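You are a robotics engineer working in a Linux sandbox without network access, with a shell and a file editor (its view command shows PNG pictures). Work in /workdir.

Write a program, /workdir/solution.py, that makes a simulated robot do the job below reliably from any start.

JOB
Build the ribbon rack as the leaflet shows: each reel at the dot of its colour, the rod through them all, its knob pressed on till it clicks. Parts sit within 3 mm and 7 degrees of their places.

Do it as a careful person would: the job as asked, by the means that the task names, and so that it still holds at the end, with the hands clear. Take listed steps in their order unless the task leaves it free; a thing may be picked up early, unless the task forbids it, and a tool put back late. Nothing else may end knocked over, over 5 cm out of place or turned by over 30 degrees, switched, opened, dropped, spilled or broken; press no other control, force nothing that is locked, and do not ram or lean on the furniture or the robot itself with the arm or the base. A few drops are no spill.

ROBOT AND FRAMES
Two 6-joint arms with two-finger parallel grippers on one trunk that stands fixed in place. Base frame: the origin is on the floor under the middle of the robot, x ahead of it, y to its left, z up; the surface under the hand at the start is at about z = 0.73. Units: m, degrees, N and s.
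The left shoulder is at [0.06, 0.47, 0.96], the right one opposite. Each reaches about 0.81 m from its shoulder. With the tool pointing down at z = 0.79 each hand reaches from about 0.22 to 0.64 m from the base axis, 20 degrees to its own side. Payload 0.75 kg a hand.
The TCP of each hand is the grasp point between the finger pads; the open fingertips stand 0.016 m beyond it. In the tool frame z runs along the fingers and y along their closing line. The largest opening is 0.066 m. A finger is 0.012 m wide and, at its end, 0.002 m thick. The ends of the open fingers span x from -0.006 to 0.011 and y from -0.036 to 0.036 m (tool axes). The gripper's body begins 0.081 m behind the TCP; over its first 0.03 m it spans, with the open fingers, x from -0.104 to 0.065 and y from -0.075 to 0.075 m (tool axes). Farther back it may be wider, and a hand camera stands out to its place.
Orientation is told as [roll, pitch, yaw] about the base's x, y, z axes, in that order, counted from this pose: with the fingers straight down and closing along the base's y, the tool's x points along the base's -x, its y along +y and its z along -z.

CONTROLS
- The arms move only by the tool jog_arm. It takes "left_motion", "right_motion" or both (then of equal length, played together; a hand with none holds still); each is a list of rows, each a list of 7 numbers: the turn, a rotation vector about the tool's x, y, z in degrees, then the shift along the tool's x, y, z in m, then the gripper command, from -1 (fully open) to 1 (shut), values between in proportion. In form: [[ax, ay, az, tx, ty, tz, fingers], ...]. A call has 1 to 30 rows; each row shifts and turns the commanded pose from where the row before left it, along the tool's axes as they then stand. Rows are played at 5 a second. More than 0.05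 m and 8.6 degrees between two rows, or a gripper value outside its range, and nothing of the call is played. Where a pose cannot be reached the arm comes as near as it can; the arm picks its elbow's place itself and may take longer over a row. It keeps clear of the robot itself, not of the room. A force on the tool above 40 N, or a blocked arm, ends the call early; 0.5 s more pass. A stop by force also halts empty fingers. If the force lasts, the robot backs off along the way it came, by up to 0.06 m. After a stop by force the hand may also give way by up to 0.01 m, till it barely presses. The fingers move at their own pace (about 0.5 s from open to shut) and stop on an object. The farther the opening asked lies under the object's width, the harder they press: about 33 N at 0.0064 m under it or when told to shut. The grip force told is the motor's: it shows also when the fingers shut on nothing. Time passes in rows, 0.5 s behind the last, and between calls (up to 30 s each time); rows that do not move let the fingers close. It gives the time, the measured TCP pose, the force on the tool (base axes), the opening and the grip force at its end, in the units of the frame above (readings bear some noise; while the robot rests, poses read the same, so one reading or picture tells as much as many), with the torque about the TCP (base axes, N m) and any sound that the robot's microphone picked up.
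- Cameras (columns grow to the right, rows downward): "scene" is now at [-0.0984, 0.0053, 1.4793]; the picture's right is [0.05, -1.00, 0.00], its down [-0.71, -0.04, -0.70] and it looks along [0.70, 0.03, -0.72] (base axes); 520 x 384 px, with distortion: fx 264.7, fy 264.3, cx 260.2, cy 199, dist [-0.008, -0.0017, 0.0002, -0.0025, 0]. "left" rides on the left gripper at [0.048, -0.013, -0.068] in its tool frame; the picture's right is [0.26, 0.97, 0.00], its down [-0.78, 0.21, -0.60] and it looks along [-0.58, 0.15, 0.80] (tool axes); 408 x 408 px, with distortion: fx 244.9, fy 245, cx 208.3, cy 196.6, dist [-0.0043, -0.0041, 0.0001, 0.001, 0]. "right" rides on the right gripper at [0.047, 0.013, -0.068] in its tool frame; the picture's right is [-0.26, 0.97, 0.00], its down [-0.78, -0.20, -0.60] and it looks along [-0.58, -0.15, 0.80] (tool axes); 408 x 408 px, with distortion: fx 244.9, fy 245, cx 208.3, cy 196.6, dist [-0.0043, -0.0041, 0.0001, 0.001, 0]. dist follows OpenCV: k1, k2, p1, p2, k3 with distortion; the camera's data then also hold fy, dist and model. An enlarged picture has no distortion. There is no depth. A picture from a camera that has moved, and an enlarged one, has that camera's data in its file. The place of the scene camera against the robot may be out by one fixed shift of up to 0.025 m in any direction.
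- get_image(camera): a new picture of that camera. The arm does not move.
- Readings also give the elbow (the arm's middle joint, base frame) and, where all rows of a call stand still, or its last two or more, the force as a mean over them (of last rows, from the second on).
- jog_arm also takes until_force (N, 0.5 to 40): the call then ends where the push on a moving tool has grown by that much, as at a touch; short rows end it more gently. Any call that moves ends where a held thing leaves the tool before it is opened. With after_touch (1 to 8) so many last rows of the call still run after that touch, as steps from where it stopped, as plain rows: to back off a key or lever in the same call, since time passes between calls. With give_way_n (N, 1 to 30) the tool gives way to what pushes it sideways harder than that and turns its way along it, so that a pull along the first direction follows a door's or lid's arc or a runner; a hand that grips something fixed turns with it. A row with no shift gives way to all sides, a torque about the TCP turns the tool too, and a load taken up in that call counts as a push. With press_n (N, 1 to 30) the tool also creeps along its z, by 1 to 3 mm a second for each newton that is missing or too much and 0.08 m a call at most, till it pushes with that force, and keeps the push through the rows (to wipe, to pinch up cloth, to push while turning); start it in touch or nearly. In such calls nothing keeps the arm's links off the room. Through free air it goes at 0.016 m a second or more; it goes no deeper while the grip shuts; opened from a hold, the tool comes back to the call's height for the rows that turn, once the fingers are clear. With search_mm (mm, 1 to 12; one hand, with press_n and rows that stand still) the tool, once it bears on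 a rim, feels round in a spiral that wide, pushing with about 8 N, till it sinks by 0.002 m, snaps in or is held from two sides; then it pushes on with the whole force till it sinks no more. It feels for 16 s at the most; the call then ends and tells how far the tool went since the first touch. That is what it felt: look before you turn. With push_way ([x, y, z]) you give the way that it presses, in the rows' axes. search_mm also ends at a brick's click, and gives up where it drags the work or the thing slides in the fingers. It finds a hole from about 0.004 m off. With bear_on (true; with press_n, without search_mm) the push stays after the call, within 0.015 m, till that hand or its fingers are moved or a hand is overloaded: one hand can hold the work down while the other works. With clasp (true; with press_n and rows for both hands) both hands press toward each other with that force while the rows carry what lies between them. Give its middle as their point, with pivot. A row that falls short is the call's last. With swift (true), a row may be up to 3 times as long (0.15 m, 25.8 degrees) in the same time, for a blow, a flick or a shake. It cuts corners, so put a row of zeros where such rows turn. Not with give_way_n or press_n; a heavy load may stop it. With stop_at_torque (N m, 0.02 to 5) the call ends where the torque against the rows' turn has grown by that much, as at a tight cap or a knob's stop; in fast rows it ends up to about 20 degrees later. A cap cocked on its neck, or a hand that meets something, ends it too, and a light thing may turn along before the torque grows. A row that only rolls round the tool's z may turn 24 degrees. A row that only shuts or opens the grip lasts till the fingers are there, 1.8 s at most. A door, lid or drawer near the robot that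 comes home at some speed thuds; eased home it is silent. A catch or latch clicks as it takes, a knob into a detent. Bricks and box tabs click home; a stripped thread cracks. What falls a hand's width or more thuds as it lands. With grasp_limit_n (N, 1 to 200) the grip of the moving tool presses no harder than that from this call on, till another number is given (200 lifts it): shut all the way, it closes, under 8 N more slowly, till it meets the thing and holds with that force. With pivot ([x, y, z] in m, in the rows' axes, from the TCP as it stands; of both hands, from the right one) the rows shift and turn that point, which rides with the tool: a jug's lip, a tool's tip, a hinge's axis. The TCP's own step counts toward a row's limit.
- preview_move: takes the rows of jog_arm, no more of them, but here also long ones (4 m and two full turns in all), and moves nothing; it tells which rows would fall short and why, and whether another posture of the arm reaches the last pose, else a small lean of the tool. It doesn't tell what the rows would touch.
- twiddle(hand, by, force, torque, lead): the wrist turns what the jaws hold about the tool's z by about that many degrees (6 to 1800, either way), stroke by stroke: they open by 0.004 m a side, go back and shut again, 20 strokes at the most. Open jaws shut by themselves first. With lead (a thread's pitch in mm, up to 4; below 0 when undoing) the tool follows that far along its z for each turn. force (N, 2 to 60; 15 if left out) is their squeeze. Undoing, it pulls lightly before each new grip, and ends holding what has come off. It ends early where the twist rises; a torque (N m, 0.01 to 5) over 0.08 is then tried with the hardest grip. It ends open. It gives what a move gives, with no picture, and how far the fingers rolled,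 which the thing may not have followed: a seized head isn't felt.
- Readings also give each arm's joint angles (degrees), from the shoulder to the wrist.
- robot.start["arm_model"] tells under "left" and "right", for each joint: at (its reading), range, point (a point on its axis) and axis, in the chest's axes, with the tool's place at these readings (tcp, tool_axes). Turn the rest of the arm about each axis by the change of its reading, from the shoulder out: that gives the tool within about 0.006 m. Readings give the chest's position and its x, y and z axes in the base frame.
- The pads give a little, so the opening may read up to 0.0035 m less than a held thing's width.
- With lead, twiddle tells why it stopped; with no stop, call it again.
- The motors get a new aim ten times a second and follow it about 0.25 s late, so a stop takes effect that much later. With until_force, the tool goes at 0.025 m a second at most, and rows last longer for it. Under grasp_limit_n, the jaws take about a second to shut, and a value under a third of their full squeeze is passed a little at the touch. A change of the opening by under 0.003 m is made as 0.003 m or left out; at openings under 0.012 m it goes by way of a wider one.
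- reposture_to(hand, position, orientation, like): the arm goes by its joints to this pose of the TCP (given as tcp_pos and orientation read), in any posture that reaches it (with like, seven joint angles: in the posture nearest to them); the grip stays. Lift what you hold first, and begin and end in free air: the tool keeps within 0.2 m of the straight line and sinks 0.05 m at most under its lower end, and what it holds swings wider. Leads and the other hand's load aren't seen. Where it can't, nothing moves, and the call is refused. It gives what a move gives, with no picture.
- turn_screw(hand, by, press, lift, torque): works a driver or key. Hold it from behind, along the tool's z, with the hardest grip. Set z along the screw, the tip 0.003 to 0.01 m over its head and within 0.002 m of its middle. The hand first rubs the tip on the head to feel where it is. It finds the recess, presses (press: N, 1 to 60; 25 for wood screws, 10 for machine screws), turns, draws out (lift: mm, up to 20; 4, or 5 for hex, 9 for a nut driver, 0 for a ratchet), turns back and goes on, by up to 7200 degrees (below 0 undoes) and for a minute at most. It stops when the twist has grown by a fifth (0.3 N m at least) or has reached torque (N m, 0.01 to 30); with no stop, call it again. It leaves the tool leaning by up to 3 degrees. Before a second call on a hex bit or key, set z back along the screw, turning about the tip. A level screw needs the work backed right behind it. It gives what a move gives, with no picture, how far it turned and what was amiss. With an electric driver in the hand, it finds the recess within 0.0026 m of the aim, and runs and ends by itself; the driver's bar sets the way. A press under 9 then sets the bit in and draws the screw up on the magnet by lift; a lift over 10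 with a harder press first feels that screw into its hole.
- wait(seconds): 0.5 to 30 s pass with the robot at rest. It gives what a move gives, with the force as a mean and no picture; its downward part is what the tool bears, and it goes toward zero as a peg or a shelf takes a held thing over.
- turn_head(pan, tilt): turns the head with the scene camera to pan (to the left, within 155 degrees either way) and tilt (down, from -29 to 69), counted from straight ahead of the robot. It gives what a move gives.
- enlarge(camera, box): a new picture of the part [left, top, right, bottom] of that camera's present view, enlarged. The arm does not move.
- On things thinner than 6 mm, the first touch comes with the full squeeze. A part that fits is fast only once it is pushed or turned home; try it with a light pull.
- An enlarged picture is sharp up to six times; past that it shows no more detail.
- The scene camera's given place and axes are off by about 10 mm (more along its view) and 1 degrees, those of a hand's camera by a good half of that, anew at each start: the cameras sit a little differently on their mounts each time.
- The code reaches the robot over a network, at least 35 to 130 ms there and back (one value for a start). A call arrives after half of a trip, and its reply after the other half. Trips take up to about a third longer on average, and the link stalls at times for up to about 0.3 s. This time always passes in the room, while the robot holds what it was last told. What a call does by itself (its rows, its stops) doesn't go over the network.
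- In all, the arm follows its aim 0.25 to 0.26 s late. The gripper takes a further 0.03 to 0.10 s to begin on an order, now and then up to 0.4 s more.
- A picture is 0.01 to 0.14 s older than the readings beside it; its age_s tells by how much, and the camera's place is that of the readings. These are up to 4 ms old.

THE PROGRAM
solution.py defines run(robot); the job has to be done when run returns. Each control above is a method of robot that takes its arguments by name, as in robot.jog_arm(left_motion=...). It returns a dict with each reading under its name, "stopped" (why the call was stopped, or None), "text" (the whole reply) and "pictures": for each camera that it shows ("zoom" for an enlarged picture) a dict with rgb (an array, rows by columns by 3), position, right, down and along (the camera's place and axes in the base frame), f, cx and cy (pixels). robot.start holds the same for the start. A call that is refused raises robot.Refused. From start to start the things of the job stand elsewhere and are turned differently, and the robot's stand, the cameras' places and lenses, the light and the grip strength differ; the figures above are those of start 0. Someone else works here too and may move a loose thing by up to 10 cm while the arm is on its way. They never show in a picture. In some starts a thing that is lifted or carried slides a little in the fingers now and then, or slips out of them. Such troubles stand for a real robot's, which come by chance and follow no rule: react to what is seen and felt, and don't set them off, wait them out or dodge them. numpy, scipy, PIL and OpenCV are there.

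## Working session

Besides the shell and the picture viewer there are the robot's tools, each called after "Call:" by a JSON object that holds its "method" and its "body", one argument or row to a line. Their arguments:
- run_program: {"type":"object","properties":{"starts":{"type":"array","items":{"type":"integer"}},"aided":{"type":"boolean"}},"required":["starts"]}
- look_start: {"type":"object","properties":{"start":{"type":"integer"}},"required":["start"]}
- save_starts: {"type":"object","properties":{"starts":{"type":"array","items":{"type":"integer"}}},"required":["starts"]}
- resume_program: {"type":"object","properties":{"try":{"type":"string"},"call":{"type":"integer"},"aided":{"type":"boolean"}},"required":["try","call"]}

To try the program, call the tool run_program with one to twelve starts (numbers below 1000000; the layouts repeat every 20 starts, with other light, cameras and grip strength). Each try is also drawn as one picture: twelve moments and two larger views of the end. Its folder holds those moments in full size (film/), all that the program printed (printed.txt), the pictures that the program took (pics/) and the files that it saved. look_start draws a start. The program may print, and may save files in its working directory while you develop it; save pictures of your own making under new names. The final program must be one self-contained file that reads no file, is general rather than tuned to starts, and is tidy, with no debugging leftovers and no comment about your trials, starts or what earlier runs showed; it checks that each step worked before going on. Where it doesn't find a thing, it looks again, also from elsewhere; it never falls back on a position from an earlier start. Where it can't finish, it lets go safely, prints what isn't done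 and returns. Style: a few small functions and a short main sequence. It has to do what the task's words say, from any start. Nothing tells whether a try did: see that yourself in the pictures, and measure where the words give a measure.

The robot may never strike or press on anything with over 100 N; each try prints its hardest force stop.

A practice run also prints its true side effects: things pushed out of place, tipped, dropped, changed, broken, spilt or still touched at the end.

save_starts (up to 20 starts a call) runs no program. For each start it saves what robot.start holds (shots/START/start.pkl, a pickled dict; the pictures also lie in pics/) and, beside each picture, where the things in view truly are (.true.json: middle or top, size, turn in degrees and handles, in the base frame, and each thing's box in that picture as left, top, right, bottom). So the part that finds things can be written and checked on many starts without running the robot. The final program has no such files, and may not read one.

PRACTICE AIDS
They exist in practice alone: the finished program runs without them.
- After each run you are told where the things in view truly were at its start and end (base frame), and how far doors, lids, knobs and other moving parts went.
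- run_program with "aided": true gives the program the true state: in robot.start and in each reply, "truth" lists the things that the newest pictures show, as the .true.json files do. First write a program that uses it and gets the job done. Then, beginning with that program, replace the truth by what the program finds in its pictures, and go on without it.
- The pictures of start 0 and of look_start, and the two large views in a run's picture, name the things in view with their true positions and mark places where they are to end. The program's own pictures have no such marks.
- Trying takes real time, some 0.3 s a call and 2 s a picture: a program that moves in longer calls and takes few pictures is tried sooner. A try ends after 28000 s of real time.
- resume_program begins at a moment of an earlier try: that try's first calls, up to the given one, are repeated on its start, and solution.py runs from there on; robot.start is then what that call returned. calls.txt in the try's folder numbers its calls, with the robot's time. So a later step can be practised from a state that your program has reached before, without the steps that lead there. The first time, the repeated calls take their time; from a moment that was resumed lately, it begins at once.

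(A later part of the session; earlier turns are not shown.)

```bash
cd /workdir && ls && wc -l src/*
```

```text
Cr.pkl
F.json
P.json
__pycache__
build.sh
calib.py
calib2.py
calib3.py
cams.pkl
d.sh
dev.py
drop.sh
drops.pkl
e1.pkl
ed.py
ends.py
exp
kin0.py
mats.pkl
mont.py
pics
r.sh
runs
search_cases.pkl
shots
solution.py
src
src_v1
src_v2
src_v3
src_v4
src_v5
src_v6
start0
stitch.py
sum.sh
t1.py
t10.py
t11.py
t12.py
t13.py
t14.py
t15.py
t16.py
t17.py
t18.py
t19.py
t2.py
t20.py
t21.py
t22.py
t23.py
t24.py
t25.py
t26.py
t27.py
t28.py
t29.py
t3.py
t30.py
t31.py
t32.py
t33.py
t34.py
t35.py
t36.py
t37.py
t38.py
t39.py
t4.py
t40.py
t41.py
t42.py
t43.py
t44.py
t45.py
t46.py
t47.py
t48.py
t49.py
t5.py
t50.py
t51.py
t52.py
t53.py
t54.py
t55.py
t56.py
t57.old
t57.out
t57.py
t58.py
t59.py
t6.py
t60.py
t7.py
t8.py
t9.py
x.sh
xlib.py
  101 src/a_head.py
  140 src/b_shapes.py
  192 src/c_kit.py
  280 src/d_vision.py
  240 src/e_arm.py
  190 src/f_eyes.py
  113 src/g_plan.py
  411 src/h_moves.py
  159 src/z_main.py
 1826 total
```

```bash
cd /workdir && cat src/h_moves.py
```

```text
# ---------------------------------------------------------------- moving the hands

def travel(bench, arm, T):
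    """Moves the hand to T, or as near as it reaches."""
    T = arm.within_reach(T)
    for _ in range(3):
        if max(apart(arm.hand.local, T)) > 14:
            arm.follow(clear_path(bench, arm, T))
    if max(apart(arm.hand.local, T)) > 25:
        raise Stuck(f'the {arm.name} hand is held up')


def travel_both(bench, targets):
    """Moves each hand to its target; the one that withdraws farther to its own side goes first."""
    for arm in sorted(targets, key=lambda arm: (arm.hand.local - targets[arm])[1, 3] * arm.side):
        travel(bench, arm, targets[arm])


def beside(bench, arm, y):
    """A post for the idle hand on its own side, with its camera on the place y along the base."""
    return bench.kit.base.world @ post((-10, y + arm.side * 215, 135), -arm.side * 90, 20)


def lift(arm, height):
    arm.glide(raised(arm.hand.local, 16), 4)
    arm.glide(arm.within_reach(raised(arm.hand.local, height - 16)), 10)


def rise(bench):
    """Takes both hands straight up till they are above everything on the mat."""
    for arm in bench.arms:
        arm.width = 0 if arm.held else max(arm.width, 20)
        if arm.hand.local[2, 3] < MAT_HEIGHT + 110:
            lift(arm, MAT_HEIGHT + 130 - arm.hand.local[2, 3])
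        arm.width = 0 if arm.held else FULL_OPENING


def step_aside(bench, x=-40, y=300):
    travel_both(bench, {arm: bench.kit.mat.world @ post((x, arm.side * y, 170), -arm.side * 40, 20) for arm in bench.arms})


def grasp(bench, part, way):
    """Closes the hand on the part, while the other hand, if empty, goes to watch the place it is meant for."""
    arm, idle, base = way.arm, way.arm.mate, bench.kit.base
    free = {part: RESTING, base: SLIDING}

    def target():
        return part.world @ way.turn @ way.grip.pose

    arm.width = min(way.grip.opening + 20, FULL_OPENING)
    targets = {arm: raised(backed(target(), 35), 30)}
    if not idle.held:
        ys = [(inverse(base.world) @ T)[1, 3] for T in (targets[arm], way.place.world)]
        idle.width, targets[idle] = FULL_OPENING, beside(bench, idle, max(ys, key=lambda y: y * idle.side))
    travel_both(bench, targets)
    if not idle.held:
        bench.check(idle, {base: SLIDING})
    bench.check(arm, free)
    others, roomy = bench.surroundings(), min(way.grip.opening + 10, FULL_OPENING)
    arm.width = max(roomy, way.grip.opening, key=lambda width: round(hand_bulks(width)[0].gap(target(), others, 4)))
    for _ in range(3):
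        arm.glide(backed(target(), 28), 10)
        bench.check(arm, free)
        arm.settle(backed(target(), 26), 1.5)
        arm.glide(backed(target(), 12), 6)
        arm.settle(backed(target(), 11), 2.2, 2)
        arm.glide(target(), 6)
        if arm.settle(target(), 1.2, 3) < 3.5:
            break
    else:
        arm.glide(backed(target(), 32), 6)
        raise Missing(part)
    arm.set_fingers(0)
    arm.way = way
    if abs(arm.opening - way.grip.across) > 3.5:
        let_go(arm)
        raise Missing(part)


def take(bench, part, way):
    grasp(bench, part, way)
    bench.look(way.arm, {part: RESTING, bench.kit.base: SLIDING})
    way.arm.held, way.arm.grasp.local = part, np.eye(4)
    part.last_place = Body('place', (), part.parent, part.local)
    part.ride_on(way.arm.grasp)


def let_go(arm):
    arm.held = None
    arm.set_fingers(arm.way.grip.opening)
    arm.glide(backed(arm.hand.local, 32), 6)


@contextmanager
def holding(bench, thing, way):
    """Holds a thing that stays on what it rests on."""
    grasp(bench, thing, way)
    try:
        yield
    finally:
        let_go(way.arm)


# ---------------------------------------------------------------- fitting the parts

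class Delivery:
    """A held part on its way to a place, which it enters from a vantage along that vantage's longest axis."""

    def __init__(self, bench, arm, place):
        self.bench, self.arm, self.place, self.part, self.base = bench, arm, place, arm.held, bench.kit.base
        self.lower, self.vantage = LOWERING[self.part.name if place.parent is self.base else 'mat']
        self.axis = np.abs(self.vantage) == np.abs(self.vantage).max()
        self.axes = place.local[:3, :3] if place.parent is self.base else np.eye(3)
        poses = place.world @ self.part.turns @ arm.hand.within(self.part)
        cost, k = stance(arm, poses, arm.way.grip.opening, bench.surroundings(self.part))
        if cost == np.inf:
            k = np.argmin([sum(apart(T, arm.way.landing)) for T in poses])
        self.part.local = self.part.local @ inverse(self.part.turns[k])

    def hand(self, at=(0, 0, 0), offset=np.eye(4)):
        """The hand's pose that holds the part this far from its place."""
        return self.place.parent.world @ pose(self.axes @ at) @ self.place.local @ offset @ self.arm.hand.within(self.part)

    def miss(self, point=(0, 0, 0)):
        """How far a point of the part is from its place."""
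        return carry(self.part.within(self.place.parent) - self.place.local, point) @ self.axes

    def look(self, point=(0, 0, 20), *overhead):
        """Looks with the hand, with the other hand at a point of the part, and with the head at any further ones."""
        sights = [(self.arm.mate.camera, point)] + [(self.bench.head, at) for at in overhead]
        closely = [(camera, carry(self.part.world, at), 140) for camera, at in sights]
        return self.bench.check(self.arm, {self.arm.grasp: IN_HAND, self.base: SLIDING}, closely)

    def set_down(self, depth):
        """Lowers the part onto its seat, and a little more if the joints have stuck short of it."""
        self.arm.glide(self.hand((0, 0, -depth)), 3)
        if self.miss()[2] > 1:
            self.arm.glide(self.hand((0, 0, -depth - 1)), 3)

    def seated(self, within):
        self.look()
        return self.part.sits(self.place, within, 6)

    def force(self, *along_place):
        return self.place.world[:3, :3] @ along_place

    def back_off(self):
        self.arm.glide(self.hand(self.axis * self.vantage), 5)

    def attempt(self):
        """Tries once to bring the part into its place; draws it back if that fails."""
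        travel(self.bench, self.arm, self.hand(self.vantage))
        done = False
        try:
            self.look(*[(0, 0, 20)] * 2)
            done = self.lower(self)
        finally:
            if not done:
                self.back_off()
        return done


def lower_on_mat(job):
    job.arm.glide(job.hand((0, 0, 14)), 8)
    job.look()
    job.arm.settle(job.hand((0, 0, 7)), 1.0, 3)
    job.set_down(2)
    job.look()
    return job.part.sits(job.place, 5, 5)


def lower_plate(job):
    """Dips one lower corner into the slot, draws it to the slot's corner and stands the plate up."""
    arm, s = job.arm, job.arm.side

    def at(x, y, z, lean, tip):
        corner = turned(X, -s * lean) @ turned(Y, -tip) @ pose((22, -3 * s, 0))
        return job.hand((x - 22.3, s * (3.3 - y), BASE_TOP - SLOT_FLOOR + z), corner)

    arm.glide(at(3, 1.5, 10, 7, 7), 8)
    job.look()
    arm.settle(at(3, 1.5, 2.5, 7, 7))
    stations = [((3, 1.5, -1, 7, 7), (0, 0, -2.2), 3), ((2, -0.5, -2.5, 7, 7), (0, 2.2, -2.2), 4),
                ((0, 0, -5, 3, 6), (-3, 1.5, -3), 4), ((0, 0, -6, 0, 0), (-3, 1.5, -4.5), 5),
                ((0.3, 0.3, -12, 0, 0), (0, 0, -6), 5), ((0.3, 0.3, -12, 0, 0), (0, 0, -3), 2)]
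    arm.press([(at(*p), job.force(f[0], s * f[1], f[2]), n) for p, f, n in stations], job.part.world[:3, 3])
    return job.seated(2.2)


def lower_reel(job):
    """Feeds the reel down between two plates into its cradle, where it centres itself."""
    arm = job.arm
    arm.glide(job.hand((0, 0, 50)), 8)
    job.look((0, 0, 0))
    for _ in range(3):
        arm.settle(job.hand((0, 0, 45)), 0.7)
        arm.glide(job.hand((0, 0, 34)), 4)
        if job.miss()[2] > 38 and abs(job.miss()[1]) < 1.5:
            arm.glide(job.hand((0, 0, 34)), 4)
        if job.miss()[2] < 38:
            arm.glide(job.hand((0, 0, 12)), 5)
            job.look((0, 0, 0))
            job.set_down(0.5)
            break
    return job.seated(3.5)


def lower_rail(job):
    """Lowers the rail onto its pins, and rubs it about on their tips if they miss the holes."""
    arm, (near, far) = job.arm, np.outer((102, -102), job.arm.side * Y)
    arm.glide(job.hand((0, 0, 22)), 8)
    job.look(far, near, far)
    arm.settle(job.hand((0, 0, 15)), 0.7)
    job.look(far, near, far)
    arm.settle(job.hand((0, 0, 14)), 0.7, 3)
    arm.glide(job.hand((0, 0, 5)), 3)
    for stroke in ((0, 4), (0, -4)), ((2.5, -3), (2.5, 3)), ((-2.5, 3), (-2.5, -3)):
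        if job.miss()[2] > 7.5:
            stations = [job.hand((x, y, 7)) for x, y in stroke] + [job.hand((0, 0, 5))]
            arm.press([(T, job.force(0, 0, -1), 3) for T in stations], job.part.world[:3, 3])
    if job.miss()[2] < 8.5:
        job.set_down(1)
    job.look(far, near, far)
    return (np.abs([job.miss(near), job.miss(far)]) < (4.5, 4.5, 8)).all()


def thread_rod(job):
    """Leads the tip through one plate after the other, and tries again a little aside where it meets one."""
    bench, arm, watcher, s = job.bench, job.arm, job.arm.mate, job.arm.side
    for k in range(7):
        touch, middle = slot_y(k) - 2 - ROD_TIP, (0, 90 - 25 * k, 0)
        if k in (0, 2):
            travel(bench, watcher, beside(bench, watcher, 30 * s) if k else job.base.world @ post((15, 10 * s, 170), 90 * s, 5))
            bench.look(watcher)
        for x, z in ((0, 0), (0, 0), (0, 2), (0, -2), (2, 0), (-2, 0)):
            if k == 0 or job.miss()[1] > touch - 8:
                arm.glide(job.hand((x, touch - 10, z + 1.5)), 5)
                job.look(middle, middle)
                arm.settle(job.hand((x, touch - 4, z + 1.5)), 1.0, 3)
                job.look(middle, middle)
            arm.glide(job.hand((x, touch + 9, z + 1.5)), 3)
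            job.look(middle, middle)
            if job.miss()[1] > touch + 5:
                break
        else:
            return False
    arm.glide(job.hand((0, 1, 1)), 3)
    job.look()
    return job.miss()[1] > -3


def squeeze(arm, force, point):
    """Pushes briefly with this force, against the other hand; returns whether something was heard to snap home."""
    rests = {a: a.aim for a in (arm, arm.mate)}
    bends = {arm: arm.bend(force, point), arm.mate: arm.mate.bend(-force, point)}
    replies = [jog({a: rests[a] + np.outer((0.25, 0.5, 0.75, 1, 1), bends[a]) for a in rests}, swift=True),
               jog({a: np.linspace(a.aim, rests[a], 6)[1:] for a in rests})]
    return any(sound in str(reply.get('heard')) for reply in replies for sound in ('snap', 'click'))


def slip_on_knob(job):
    """Slips the knob over the rod's tip as far as it goes lightly, while the other hand holds the rod's head."""
    arm, knob, rod, mouth = job.arm, job.part, job.bench.kit.rod, (0, -10, 0)
    with holding(job.bench, rod, on_the_spot(job.bench, rod, BACKING_GRIPS)):
        arm.glide(job.hand((0, 24, 0)), 8)
        job.look(mouth, mouth)
        arm.settle(job.hand((0, 18, 1)), 0.7)
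        arm.glide(job.hand((0, 1, 1)), 2)
        job.look(mouth, mouth)
        if knob.within(rod)[1, 3] > ROD_TIP + 2:
            return False
        knob.clicked = squeeze(arm, job.force(0, -14, 0), knob.world[:3, 3])
    return True


def press_home(bench):
    """Sets shut fingertips on the rod's head and on the knob and presses them together, ever harder till it clicks."""
    base, rod, knob = bench.kit.base, bench.kit.rod, bench.kit.knob
    ways = {rod: on_the_spot(bench, rod, HEAD_PUSHES), knob: on_the_spot(bench, knob, KNOB_PUSHES)}

    def target(part, short):
        return backed(part.world @ ways[part].turn @ ways[part].grip.pose, short)

    travel_both(bench, {way.arm: target(part, 30) for part, way in ways.items()})
    for push in 20, 27, 33, 38, 43, 48:
        for part, way in ways.items():
            bench.check(way.arm, {base: SLIDING, knob: RESTING}, [(bench.head, knob.world[:3, 3], 140)])
            way.arm.set_fingers(0)
            way.arm.settle(target(part, 6))
            way.arm.glide(target(part, 0), 2)
        knob.clicked = squeeze(ways[knob].arm, -push * rod.world[:3, 1], knob.world[:3, 3])
        for part, way in ways.items():
            way.arm.glide(target(part, 30), 6)
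            way.arm.set_fingers(40)
        if knob.clicked:
            return
    raise Stuck('the knob would not click')


LOWERING = {'end': (lower_plate, (0, 0, 70)), 'divider': (lower_plate, (0, 0, 70)), 'reel': (lower_reel, (0, 0, 68)),
            'rail': (lower_rail, (0, 0, 55)), 'rod': (thread_rod, (0, -262, 15)), 'knob': (slip_on_knob, (0, 40, 20)),
            'mat': (lower_on_mat, (0, 0, 45))}


def put(bench, arm, place):
    """Carries the held part to the place, lets go of it once it sits there and sees that it stays."""
    job = Delivery(bench, arm, place)
    if np.abs(job.miss()[~job.axis]).max() < 4 and job.part.sits(place, np.inf, 10):
        job.back_off()
    else:
        lift(arm, 45)
    if not any(job.attempt() for _ in range(4)):
        raise Stuck(f'the {job.part.name} would not go into its place')
    job.part.ride_on(place.parent)
    let_go(arm)
    bench.check(arm, {job.part: RESTING, job.base: SLIDING}, [(arm.mate.camera, job.part.world[:3, 3], 140)])


def set_aside(bench, arm):
    """Puts the held part down on the free place of the mat that the hand reaches best, or else where it was."""
    part, others = arm.held, bench.surroundings(arm.held)
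    places = clearings(bench, part)
    costs = [stance(arm, place.world @ part.turns @ arm.hand.within(part), arm.way.grip.opening, others)[0]
             + apart(place.world, part.world)[0] / 200 for place in places]
    place = places[np.argmin(costs)] if min(costs, default=np.inf) < np.inf else part.last_place
    y = place.within(bench.kit.base)[1, 3]
    travel(bench, arm.mate, beside(bench, arm.mate, max(0, y, key=lambda y: y * arm.mate.side)))
    put(bench, arm, place)


def leave(bench, arm):
    """Lowers the held part straight onto whatever is under it and lets go."""
    load, others, T = Bulk(arm.bodies + [arm.held], arm.hand.local), bench.surroundings(arm.held), arm.hand.local
    while load.gap(T, others) > 1 and T[2, 3] > MAT_HEIGHT:
        T = raised(T, -2)
    arm.glide(T, 4)
    let_go(arm)


def draw_base(bench):
    """Draws the base by one of its wedges to where both hands reach all of it well."""
    base = bench.kit.base
    for leeway in (1.3, 1, 1, 1):
        x, y, _, _, _, yaw = twist(base.local)
        if (np.abs([x - 56, y, yaw]) < leeway * np.array([14, 25, 6])).all():
            return
        goal = Body('place', (), bench.kit.mat, pose((54, np.clip(y, -12, 12), 0)))
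        dx, dy, _, _, _, turn = twist(goal.within(base))
        drag = 6 * unit(np.array([dx, dy, np.radians(turn) * 75])) * (1, 1, 75)
        grips = [grip((-19, y, 36.5), 0, 0, t, (22, 32), abs(drag[2] + 19 * drag[1] + y * drag[0]) / 60)
                 for y in slot_y(np.arange(6) + 0.5) for t in (20, 30, 40, 48)]
        way = first_leg(bench, base, goal, (), grips)
        if way.cost == np.inf:
            return
        with holding(bench, base, way):
            force = base.world[:3, :3] @ np.r_[drag[:2], 0]
            start, end = way.arm.hand.local, goal.world @ way.arm.hand.within(base)
            way.arm.press([(start, force, 3), (end, force, 18), (end, 0 * force, 3)], start[:3, 3])
            base.local = goal.local
        locate_base(bench)


# ---------------------------------------------------------------- finding what has gone astray

def locate_base(bench):
    for x, y in ((-40, 300), (-100, 380), (30, 400)):
        step_aside(bench, x, y)
        if bench.find_base():
            return
    raise Stuck('the base was not found')


def locate_part(bench, part):
    """Looks for a part with all three cameras, from one side after the other, till they agree on its pose."""
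    part.ride_on(bench.kit.mat)
    skin, sightings, poses = part.skin(), [], part.world[None]
    point = np.r_[carry(part.world, part.middle)[:2], MAT_HEIGHT + 20]
    for swing, distances, enough in (0, (170, 170), 0.6), (20, (70, 230), 0.55), (-20, (230, 70), 0.5), (0, (170, 170), 0.3):
        spot = np.clip(point, (270, -400, 0), (560, 400, MAT_HEIGHT + 60))
        headings = [np.degrees(np.arctan2(spot[1] - 470 * arm.side, spot[0] - 60)) + swing for arm in bench.arms]
        travel_both(bench, {arm: pose(spot, heading * Z) @ post((-distance, 0, 140), 0, 10)
                            for arm, heading, distance in zip(bench.arms, headings, distances)})
        bench.look(bench.right)
        for width in (1000, part.size + 90):
            bench.look(bench.left, {}, [(camera, point, width) for camera in (bench.head, bench.left.camera, bench.right.camera)])
            sightings = sightings[-9:] + [Sighting(view, bench.bodies) for view in bench.views[1:]]
            poses = likely_poses(part, skin, sightings, poses)
            point = carry(poses[0], part.middle)
        if best_fit(bench, part, skin, sightings, poses) > enough:
            if (np.abs(carry(part.within(bench.kit.base), part.middle)[:2]) < (62, 125)).all():
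                part.ride_on(bench.kit.base)
            return
    raise Stuck(f'the {part.name} was not found')


def recover(bench):
    """Finds all that is lost. A part that is still held is put down and then sought anew."""
    if bench.lost:
        rise(bench)
    if bench.kit.base in bench.lost:
        bench.lost.remove(bench.kit.base)
        locate_base(bench)
    for part in list(bench.lost):
        locate_part(bench, part)
        bench.lost.remove(part)
    for arm in bench.arms:
        if part := arm.held:
            set_aside(bench, arm)
            raise Missing(part)
```

```bash
cd /workdir && cat src/z_main.py src/c_kit.py
```

```text
# ---------------------------------------------------------------- the job

Step = namedtuple('Step', 'part goal stops')


def calibrate(bench, arm):
    """Shows the hand's camera the fingers, at two openings and before various backgrounds, till it is known how it sits."""
    shots = []
    for heading, tilt in (0, 35), (-30, 20), (10, 55), (-60, 35):
        travel(bench, arm, bench.kit.mat.world @ post((-20, arm.side * 200, 170), arm.side * heading, tilt))
        for width in 28, FULL_OPENING:
            arm.set_fingers(width)
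            shots.append((arm.camera.view(), finger_pair(arm.opening, arm.hand)))
        if bench.calibrate(arm, shots):
            return


def survey(bench):
    """Finds the mat and the base, and learns how the cameras sit and how the arms' readings err."""
    if not bench.find_mat():
        travel_both(bench, {arm: post((330, arm.side * 480, 1020), 0, 10) for arm in bench.arms})
        if not bench.find_mat():
            raise Stuck('the mat was not found')
    bench.find_base()
    for arm in bench.arms:
        calibrate(bench, arm)
        for (x, y, z), heading, tilt in ((-20, 200, 170), 0, 10), ((40, 330, 160), -90, 20), ((-40, 300, 170), -40, 20):
            travel(bench, arm, bench.kit.mat.world @ post((x, arm.side * y, z), arm.side * heading, tilt))
            bench.look(arm)
    locate_base(bench)


def colour_costs(bench, spots, middle):
    """For each spot, which is a list of solids, how unlike each paint it looks."""
    costs, seen = np.zeros((len(spots), len(PAINTS))), np.zeros(len(spots))
    for x, y, heading in ((-110, 0, 0), (-70, 50, -30), (-70, -50, 30), (-140, 30, 0), (-30, 90, -60)):
        travel(bench, bench.left, post(middle + (x, y, 150), heading, 10))
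        bench.look(bench.left, {bench.kit.base: SLIDING}, [(bench.head, middle, 300)])
        for sighting in (Sighting(view, bench.bodies) for view in bench.views):
            for k, spot in enumerate(spots):
                shows = binary_erosion(np.isin(sighting.solid, [id(solid) for solid in spot]))
                costs[k] += np.minimum(sighting.unlike[shows], 0.7).sum(0)
                seen[k] += shows.sum()
        if seen.min() > 8:
            break
    if (seen <= 8).sum() > len(spots) // 6:
        raise Stuck('the colours could not be seen')
    return costs / np.maximum(seen, 8)[:, None]


def share_colours(costs):
    return [COLOURS[k] for k in linear_sum_assignment(costs[:, COLOURS])[1]]


def match_reels(bench):
    """Returns the reels in the order of the dots that have their colours, and whether the base is turned round."""
    kit = bench.kit
    ribbons = [[solid for solid in reel.solids if solid.paint == DOT] for reel in kit.reels]
    colours = share_colours(colour_costs(bench, ribbons, np.mean([reel.world[:3, 3] for reel in kit.reels], 0)))
    for ribbon, colour in zip(ribbons, colours):
        for solid in ribbon:
            solid.paint = colour
    dots = [solid for solid in kit.base.solids if solid.paint == DOT]
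    costs = colour_costs(bench, [[dot] for dot in dots], carry(kit.base.world, BASE_TOP * Z))
    row = (costs[:, WOOD] - costs[:, COLOURS].min(1)).reshape(6, 2).sum(0).argmax()
    for dot, blank, colour in zip(dots[row::2], dots[1 - row::2], share_colours(costs[row::2])):
        dot.paint, blank.paint = colour, WOOD
    return [kit.reels[colours.index(dot.paint)] for dot in dots[row::2]], row == 1


def leaflet(kit, reels, turned_round):
    """The leaflet's steps in three stages; each stage locks in the parts of the one before."""
    slots = [kit.on_base(0, slot_y(k), SLOT_FLOOR) for k in (6, 0, 5, 4, 3, 2, 1)]
    bays = [kit.on_base(0, slot_y(k + 0.5), AXLE) for k in range(6)]
    standing = [Step(plate, slot, slots) for plate, slot in zip(kit.ends + kit.dividers, slots)]
    standing += [Step(reel, bay, bays) for reel, bay in zip(reels, bays)]
    rests = [Body('place', (), kit.mat, kit.rod.local @ turned(Z, turn)) for turn in (0, 180)]
    rod = Step(kit.rod, kit.on_base(0, -1, AXLE - 1, 180 * turned_round), rests)
    knob = Step(kit.knob, kit.on_base(0, 116, AXLE - 1, 180 * turned_round), [])
    return standing, [rod], [knob] + [Step(rail, kit.on_base(x, 0, 48), []) for rail, x in zip(kit.rails, (50, -50))]


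def open_steps(steps):
    return [step for step in steps if not getattr(step.part, 'clicked', step.part.sits(step.goal))]


def advance(bench, step):
    """Brings a part one leg nearer to its goal."""
    if step.part is bench.kit.knob and step.part.sits(step.goal, 9, 15):
        return press_home(bench)
    others = [part for part in bench.kit.parts if part is not step.part]
    stops = [stop for stop in step.stops if not any(part.sits(stop, 8, 180) for part in others)]
    way = plan(bench, step.part, step.goal, stops)
    take(bench, step.part, way)
    put(bench, way.arm, way.place)
    if way.place is step.goal:
        for arm in bench.arms:
            arm.setbacks.clear()


def inspect(bench, parts):
    """Looks over the rack from both sides and from above; raises Missing for a part that is not in it."""
    base, before = bench.kit.base, [part.local for part in parts]
    rise(bench)
    travel_both(bench, {arm: base.world @ post((-110, arm.side * 190, 150), -arm.side * 60, 15) for arm in bench.arms})
    bench.check(bench.right, {base: SLIDING})
    closely = [(camera, carry(base.world, (0, 0, AXLE)), 300) for camera in (bench.head, bench.right.camera)]
    bench.check(bench.left, {base: SLIDING, **dict.fromkeys(parts, RESTING)}, closely)
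    restore(parts, before)


def work(bench, steps):
    """Works at the first open step till none is left, and makes good what goes wrong on the way."""
    parts, effort, trouble = [step.part for step in steps], Counter(), None
    while max(effort.values(), default=0) < 24:
        part = next((step.part for step in open_steps(steps)), None)
        effort[part] += 1
        try:
            recover(bench)
            if not open_steps(steps):
                return inspect(bench, parts)
            draw_base(bench)
            advance(bench, open_steps(steps)[0])
        except Missing as missing:
            bench.lost.append(missing.thing if missing.thing in parts else bench.kit.base)
            trouble = f'the {missing} keeps going astray'
        except Stuck as stuck:
            effort[part] += 5
            trouble = stuck
        else:
            continue
        if effort[part] > 5:
            for arm in bench.arms:
                arm.setbacks.append(arm.hand.local)
    raise Stuck(trouble)


def withdraw(bench):
    """Puts down whatever is still held and takes the hands clear."""
    for put_down, arm in product((set_aside, leave), bench.arms):
        with suppress(Stuck, Missing):
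            if arm.held:
                put_down(bench, arm)
    with suppress(Stuck, Missing):
        rise(bench)
        step_aside(bench)


def run(robot):
    bench, stages = Bench(robot), []
    try:
        survey(bench)
        stages = leaflet(bench.kit, *match_reels(bench))
        for steps in stages:
            work(bench, steps)
    except Stuck as trouble:
        left = Counter(step.part.name for steps in stages for step in open_steps(steps))
        print(f'Stopped: {trouble}. Not in place:', ', '.join(f'{n} x {name}' for name, n in left.items()) or 'not known')
    withdraw(bench)
# ---------------------------------------------------------------- the kit

MAT_HEIGHT, MAT_THICKNESS = 739.0, 9.0
SLOT_PITCH, SLOT_FLOOR, BASE_TOP, AXLE = 34.0, 20.0, 32.0, 60.0
ROD_TIP, ROD_NECK, ROD_BUTT = 122.0, -104.0, -122.0
REEL_STANDS = [(x, y) for x in (-40.5, 84.5) for y in (230.3, 305.3, 380.3)]
COLOURS = [PAINT_NAMES.index(name) for name in ('red', 'pink', 'yellow', 'blue', 'purple', 'green')]


def plate_shape(paint):
    outline = [(-22, 0), (22, 0), (22, 48), (16, 54), (-16, 54), (-22, 48)]
    return [prism(outline, (-3, 3), paint), lathe([(-3.05, 4.9), (3.05, 4.9)], 'hole', at=(0, 0, 40), sides=20)]


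def end_shape():
    pins = [lathe([(24, 2.5), (33, 2.5), (36, 1.2)], 'steel', 'z', (x, 0, 0), 12) for x in (-50, 50)]
    return plate_shape('brown') + [box((-58, 58), (-3, 3), (12.6, 24), 'brown')] + pins


def reel_shape():
    flanges = [lathe([(y * 12, 28), (y * 10.4, 28)], 'white') for y in (-1, 1)]
    rings = [lathe([(-12 - out, r), (12 + out, r)], paint)
             for out, r, paint in ((0.04, 21.9, 'dot'), (0.08, 14, 'white'), (0.12, 8, 'hole'))]
    return flanges + [lathe([(-10.4, 26.7), (10.4, 26.7)], 'dot')] + rings


def rod_shape():
    return [lathe([(ROD_NECK, 3.7), (ROD_TIP - 6, 3.7), (ROD_TIP, 1.4)], 'steel', sides=16),
            lathe([(ROD_BUTT, 8.5), (ROD_BUTT + 3, 11), (ROD_NECK - 2, 11), (ROD_NECK, 9)], 'brown', sides=24)]


def knob_shape():
    return [lathe([(-11, 10), (-10, 11), (8, 11), (11, 8)], 'red', sides=24),
            lathe([(-11.05, 5.3), (0, 5.3)], 'hole', sides=16)]


def rail_shape():
    holes = [lathe([(-4.05, 3.5), (4.05, 3.5)], 'hole', 'z', (0, y, 0), 16) for y in (-102, 102)]
    return [box((-6, 6), (-114, 114), (-4, 4), 'brown')] + holes


def base_shape():
    """The base, with a row of dots on either side; the pictures tell which of the two rows is there."""
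    solids = [box((-62, 62), (-125, 125), (2, BASE_TOP), 'wood')]
    solids += [box((-22.3, 22.3), slot_y(k) + np.array([-3.3, 3.3]), (31.9, 32.05), 'slot') for k in range(7)]
    for y in slot_y(np.arange(6) + 0.5):
        solids += [lathe([(31.9, 6.5), (32.05, 6.5)], 'dot', 'z', (x, y, 0), 20) for x in (-34, 34)]
        solids += [prism([(s * 9.5, 32), (s * 24, 32), (s * 24, 39.3), (s * 20.8, 39.3)], (y - 11, y + 11), 'wood')
                   for s in (-1, 1)]
    return solids


def slot_y(k):
    return (k - 3) * SLOT_PITCH


def mat_body():
    """The mat with its grid; the origin is in the middle of its top."""
    layers = ((-0.8, 0), 'mat'), ((-9, -0.8), 'wood')
    mat = Body('mat', [box((-164.7, 164.7), (-439.7, 439.7), zs, paint, 3) for zs, paint in layers],
               local=pose((400, 0, MAT_HEIGHT)))
    grid = [(x, y, 0, *Y, *Z, *Z) for x in range(-150, 151, 50) for y in range(-424, 425, 3)]
    grid += [(x, y, 0, *X, *Z, *Z) for y in range(-425, 426, 50) for x in range(-149, 150, 3)]
    mat.edges = np.vstack([mat.edges, grid])
    return mat


def holders_shape():
    solids = [box((63.2, 127.2), (-411.8, -179.8), (0, 10), 'wood'), box((-101.8, -37.8), (-359.9, -229.9), (0, 10), 'wood')]
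    solids += [box((-62, -38), (y - 7, y + 7), (0, 18), 'unknown') for y in (-76, 70)]
    solids += [box((x - 11, x + 11), (y - 6, y + 6), (0, 12), 'unknown') for x in (-97.7, -141.9) for y in (-60, 60)]
    solids += [box((x - 22, x + 22), (y - 12, y + 12), (0, 7), 'unknown') for x, y in REEL_STANDS]
    return solids + [box((-138, -110), (201, 221), (0, 5), 'unknown')]


FINGERS_DOWN = np.diag([-1.0, 1.0, -1.0, 1.0])
Grip = namedtuple('Grip', 'pose across opening cost')


def post(at, heading, tilt):
    """A hand's pose with the fingers tilted from straight down toward the heading."""
    return pose(at) @ turned(Z, heading) @ turned(Y, -tilt) @ FINGERS_DOWN


def grip(point, depth, heading, tilt, widths, cost, roll=np.eye(4)):
    """The fingertips `depth` beyond a point of a part; at heading 0 they close along the part's y."""
    return Grip(pose(point) @ roll @ post((0, 0, 0), heading, tilt) @ pose((-2.8, 0, depth - 16)), *widths, cost)


# For each kind of part: the grips to fit it with, and further ones to pick it up however it has fallen.
PLATE_GRIPS = [grip((0, 0, 30), 0, 0, t, (6, 20), ((t - 35) / 25) ** 2) for t in (0, 10, 20, 28, 35, 42, 50, 57)]
PLATE_SPARE = [grip((0, 0, 32), 0, 0, t, (6, 20), 1) for t in (-70, -45, -20, 70)]
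PLATE_SPARE += [grip((0, 0, 27), 0, 0, t, (6, 20), 2) for t in (-135, -100, 100, 135, 180)]
PLATE_SPARE += [grip((0, 0, z), 1.6 - 4.4 * abs(np.cos(np.radians(t))), 90, s * t, (44, 56), 1) for s in (-1, 1)
                for z, t in [*product((41, 33), (38, 45, 52, 60, 68, 78, 90)), *product((42,), (102, 114, 125, 135))]]
PLATE_SPARE += [grip((0, 0, 27), 1.6 - 4.4 * abs(np.sin(np.radians(t))), 0, t, (54, 66), 2, turned(X, s * 90))
                for s in (-1, 1) for t in (-35, 0, 35)]
CROSSBAR_GRIPS = [grip((x, 0, 18.3), 1.6 - 5.2 * abs(np.sin(np.radians(t))), 0, t, (11, 22), 2, turned(X, s * 90))
                  for x in (-35, 35) for s in (-1, 1) for t in (-40, -20, 0, 20, 40)]
REEL_GRIPS = [grip((0, 0, 0), 8, 90, t, (54, 66), ((t - 10) / 40) ** 2) for t in range(-40, 41, 8)]
REEL_SPARE = [grip((0, 0, 0), 4, 90, s * t, (54, 66), 1) for s in (-1, 1) for t in (48, 56, 64, 72, 80, 90)]
REEL_SPARE += [grip((0, 0, 20), 6, 0, 0, (24, 36), 1)]
ROD_GRIPS = [grip((0, -115, 0), 7, 90, t, (22, 32), ((t - 25) / 20) ** 2) for t in (5, 12, 18, 25, 32, 40)]
ROD_SPARE = [grip((0, y, 0), depth, 90, t, (7, 18), 2 - depth / 4) for y in (-85, -30, 30) for t in (-25, 0, 25) for depth in (2.5, 5)]
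BACKING_GRIPS = [grip((0, -116, 0), 5, 90, t, (22, 32), ((t - 60) / 20) ** 2) for t in (30, 40, 50, 60)]
KNOB_GRIPS = [grip((0, 1, 0), 3, -90, t, (22, 32), ((t - 45) / 20) ** 2) for t in (15, 25, 35, 40, 45, 55, 65)]
HEAD_PUSHES = [grip((0, ROD_BUTT - 3, -3), 0, 90, t, (0, 0), ((t - 55) / 15) ** 2) for t in (40, 48, 55, 62)]
KNOB_PUSHES = [grip((0, 14.5, -3), 0, -90, t, (0, 0), ((t - 55) / 15) ** 2) for t in (40, 48, 55, 62)]
KNOB_SPARE = [grip((0, 0, 0), 3, -90, t, (22, 32), 1) for t in (-90, -70, -55, -45, -30, -15, 0, 78, 90)]
RAIL_GRIPS = [grip((0, y, 0), 3 - t / 20, 90, t, (12, 18), (y / 90) ** 2 + (t / 40) ** 2 + lean / 5, turned(Y, lean))
              for y in (0, -40, -78, -105) for t in (0, 15, 25, 35, 42) for lean in (0, 8)]
RAIL_SPARE = [grip((0, y, 0), 3, 90, t, (8, 18), 1, turned(Y, 90)) for y in (0, -40, -78) for t in (-20, 0, 20)]
RAIL_SPARE += [grip((0, -105, 0), 0, 90, t, (across, 20), 3, turned(Y, roll + lean)) for t in (35, 52)
               for across, roll in ((12, 0), (8, 90)) for lean in (-12, 0, 12)]


class Part(Body):
    """A piece of the kit, with the ways to hold it and the turns that leave it looking the same."""

    def __init__(self, name, solids, mat, at, grips=(), spare=(), spins=1, reversible=True):
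        super().__init__(name, solids, mat, pose(at))
        self.grips, self.spare, self.last_place = grips, spare, None
        self.corners = np.vstack([solid.corners for solid in solids])
        self.middle, self.size = (self.corners.min(0) + self.corners.max(0)) / 2, np.ptp(self.corners, axis=0).max()
        self.turns = np.array([turned(Y, 360 * k / spins) @ turned(Z, 180 * n)
                               for k in range(spins) for n in range(1 + reversible)])

    def miss(self, place):
        """How far the part is from a place, as shift and turn, taken in the nearest of its like poses."""
        misses = self.within(place) @ self.turns
        return twist(misses[np.trace(misses, axis1=1, axis2=2).argmax()])

    def sits(self, place, shift=4.0, turn=7.0):
        miss = np.abs(self.miss(place))
        return miss[:3].max() < shift and miss[3:].max() < turn

    def skin(self):
        """Points spread over the part's surface, each with its normal and its paint."""
        alone, rows = [Body(self.name, self.solids)], []
        for turn in (Rotation.create_group('I') * Rotation.from_rotvec((0.3, 0.2, 0))).as_rotvec(degrees=True):
            frame = pose(self.middle, turn) @ pose(-3000 * Z)
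            rays = unit(np.c_[RANDOM.uniform(-0.6, 0.6, (3000, 2)) * self.size, np.full(3000, 3000)])
            depth, paint, normal, _ = cast(alone, frame, rays)
            hit = paint > DOT
            rows.append(np.c_[carry(frame, rays[hit] * depth[hit, None]), normal[hit] @ frame[:3, :3].T, paint[hit]])
        return RANDOM.permutation(np.vstack(rows))[:4000].astype(np.float32)


class Kit:
    """Every thing of the job, first where the mat's holders would have it."""

    def __init__(self):
        self.mat = mat = mat_body()
        leaflet = prism([(200, -9), (330, -9), (330, 260), (290, 260)], (-290, 290), 'unknown')
        self.table = Body('table', [box((-185, 320), (-500, 460), (-40, -9), 'wood', 500), leaflet], mat)
        self.holders = Body('holders', holders_shape(), mat)
        self.base = Part('base', base_shape(), mat, (70, 0, 0), reversible=False)
        self.ends = [Part('end', end_shape(), mat, (-69.8, y, 0), PLATE_GRIPS, PLATE_SPARE + CROSSBAR_GRIPS)
                     for y in (-249.9, -339.9)]
        self.dividers = [Part('divider', plate_shape('white'), mat, (95.2, -199.8 - 48 * k, 0), PLATE_GRIPS, PLATE_SPARE)
                         for k in range(5)]
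        self.reels = [Part('reel', reel_shape(), mat, (x, y, 28), REEL_GRIPS, REEL_SPARE, 48) for x, y in REEL_STANDS]
        self.rod = Part('rod', rod_shape(), mat, (-50.4, -0.5, 16), ROD_GRIPS, ROD_SPARE, 36, False)
        self.knob = Part('knob', knob_shape(), mat, (-124, 211.4, 11), KNOB_GRIPS, KNOB_SPARE, 36, False)
        self.knob.clicked = False
        self.rails = [Part('rail', rail_shape(), mat, (x, 0, 11), RAIL_GRIPS, RAIL_SPARE, 2) for x in (-97.7, -141.9)]
        self.parts = self.ends + self.dividers + self.reels + [self.rod, self.knob] + self.rails
        self.things = [mat, self.holders, self.base] + self.parts

    def on_base(self, x, y, z, turn=0):
        return Body('place', (), self.base, turned(Z, turn) @ pose((x, y, z)))


def finger_shape(side):
    """One finger, with its tip's inner face at y = 0."""
    corners = [(x, y, 16) for x in (-2.1, 7.8) for y in (-0.1, 1.7)]
    corners += [(19, 5.8, -45.6), (19.9, 29.5, -46.1), (-23.3, 5.8, -42.6), (-23.3, 29.5, -42.6)]
    return [Solid(np.array(corners) * (1, side, 1), 'black', 1.0),
            lathe([(side * 7, 13), (side * 34, 13)], 'unknown', at=(17, 0, -49), sides=10),
            box((-25, 22), (side * 7, side * 40), (-81, -42), 'unknown')]


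def finger_pair(opening, hand=None):
    return [Body('finger', finger_shape(side), hand, pose(side * opening / 2 * Y)) for side in (-1, 1)]


def palm_shape():
    """The gripper's body, its bracket, the camera and the wrist, in the tool's frame."""
    return [box((-30, 35), (-75, 75), (-150, -81), 'unknown'), box((-106, -30), (-26, 26), (-150, -81), 'unknown'),
            box((35, 66), (-30, 30), (-105, -60), 'unknown'), box((-35, 35), (-35, 35), (-235, -150), 'unknown')]
```

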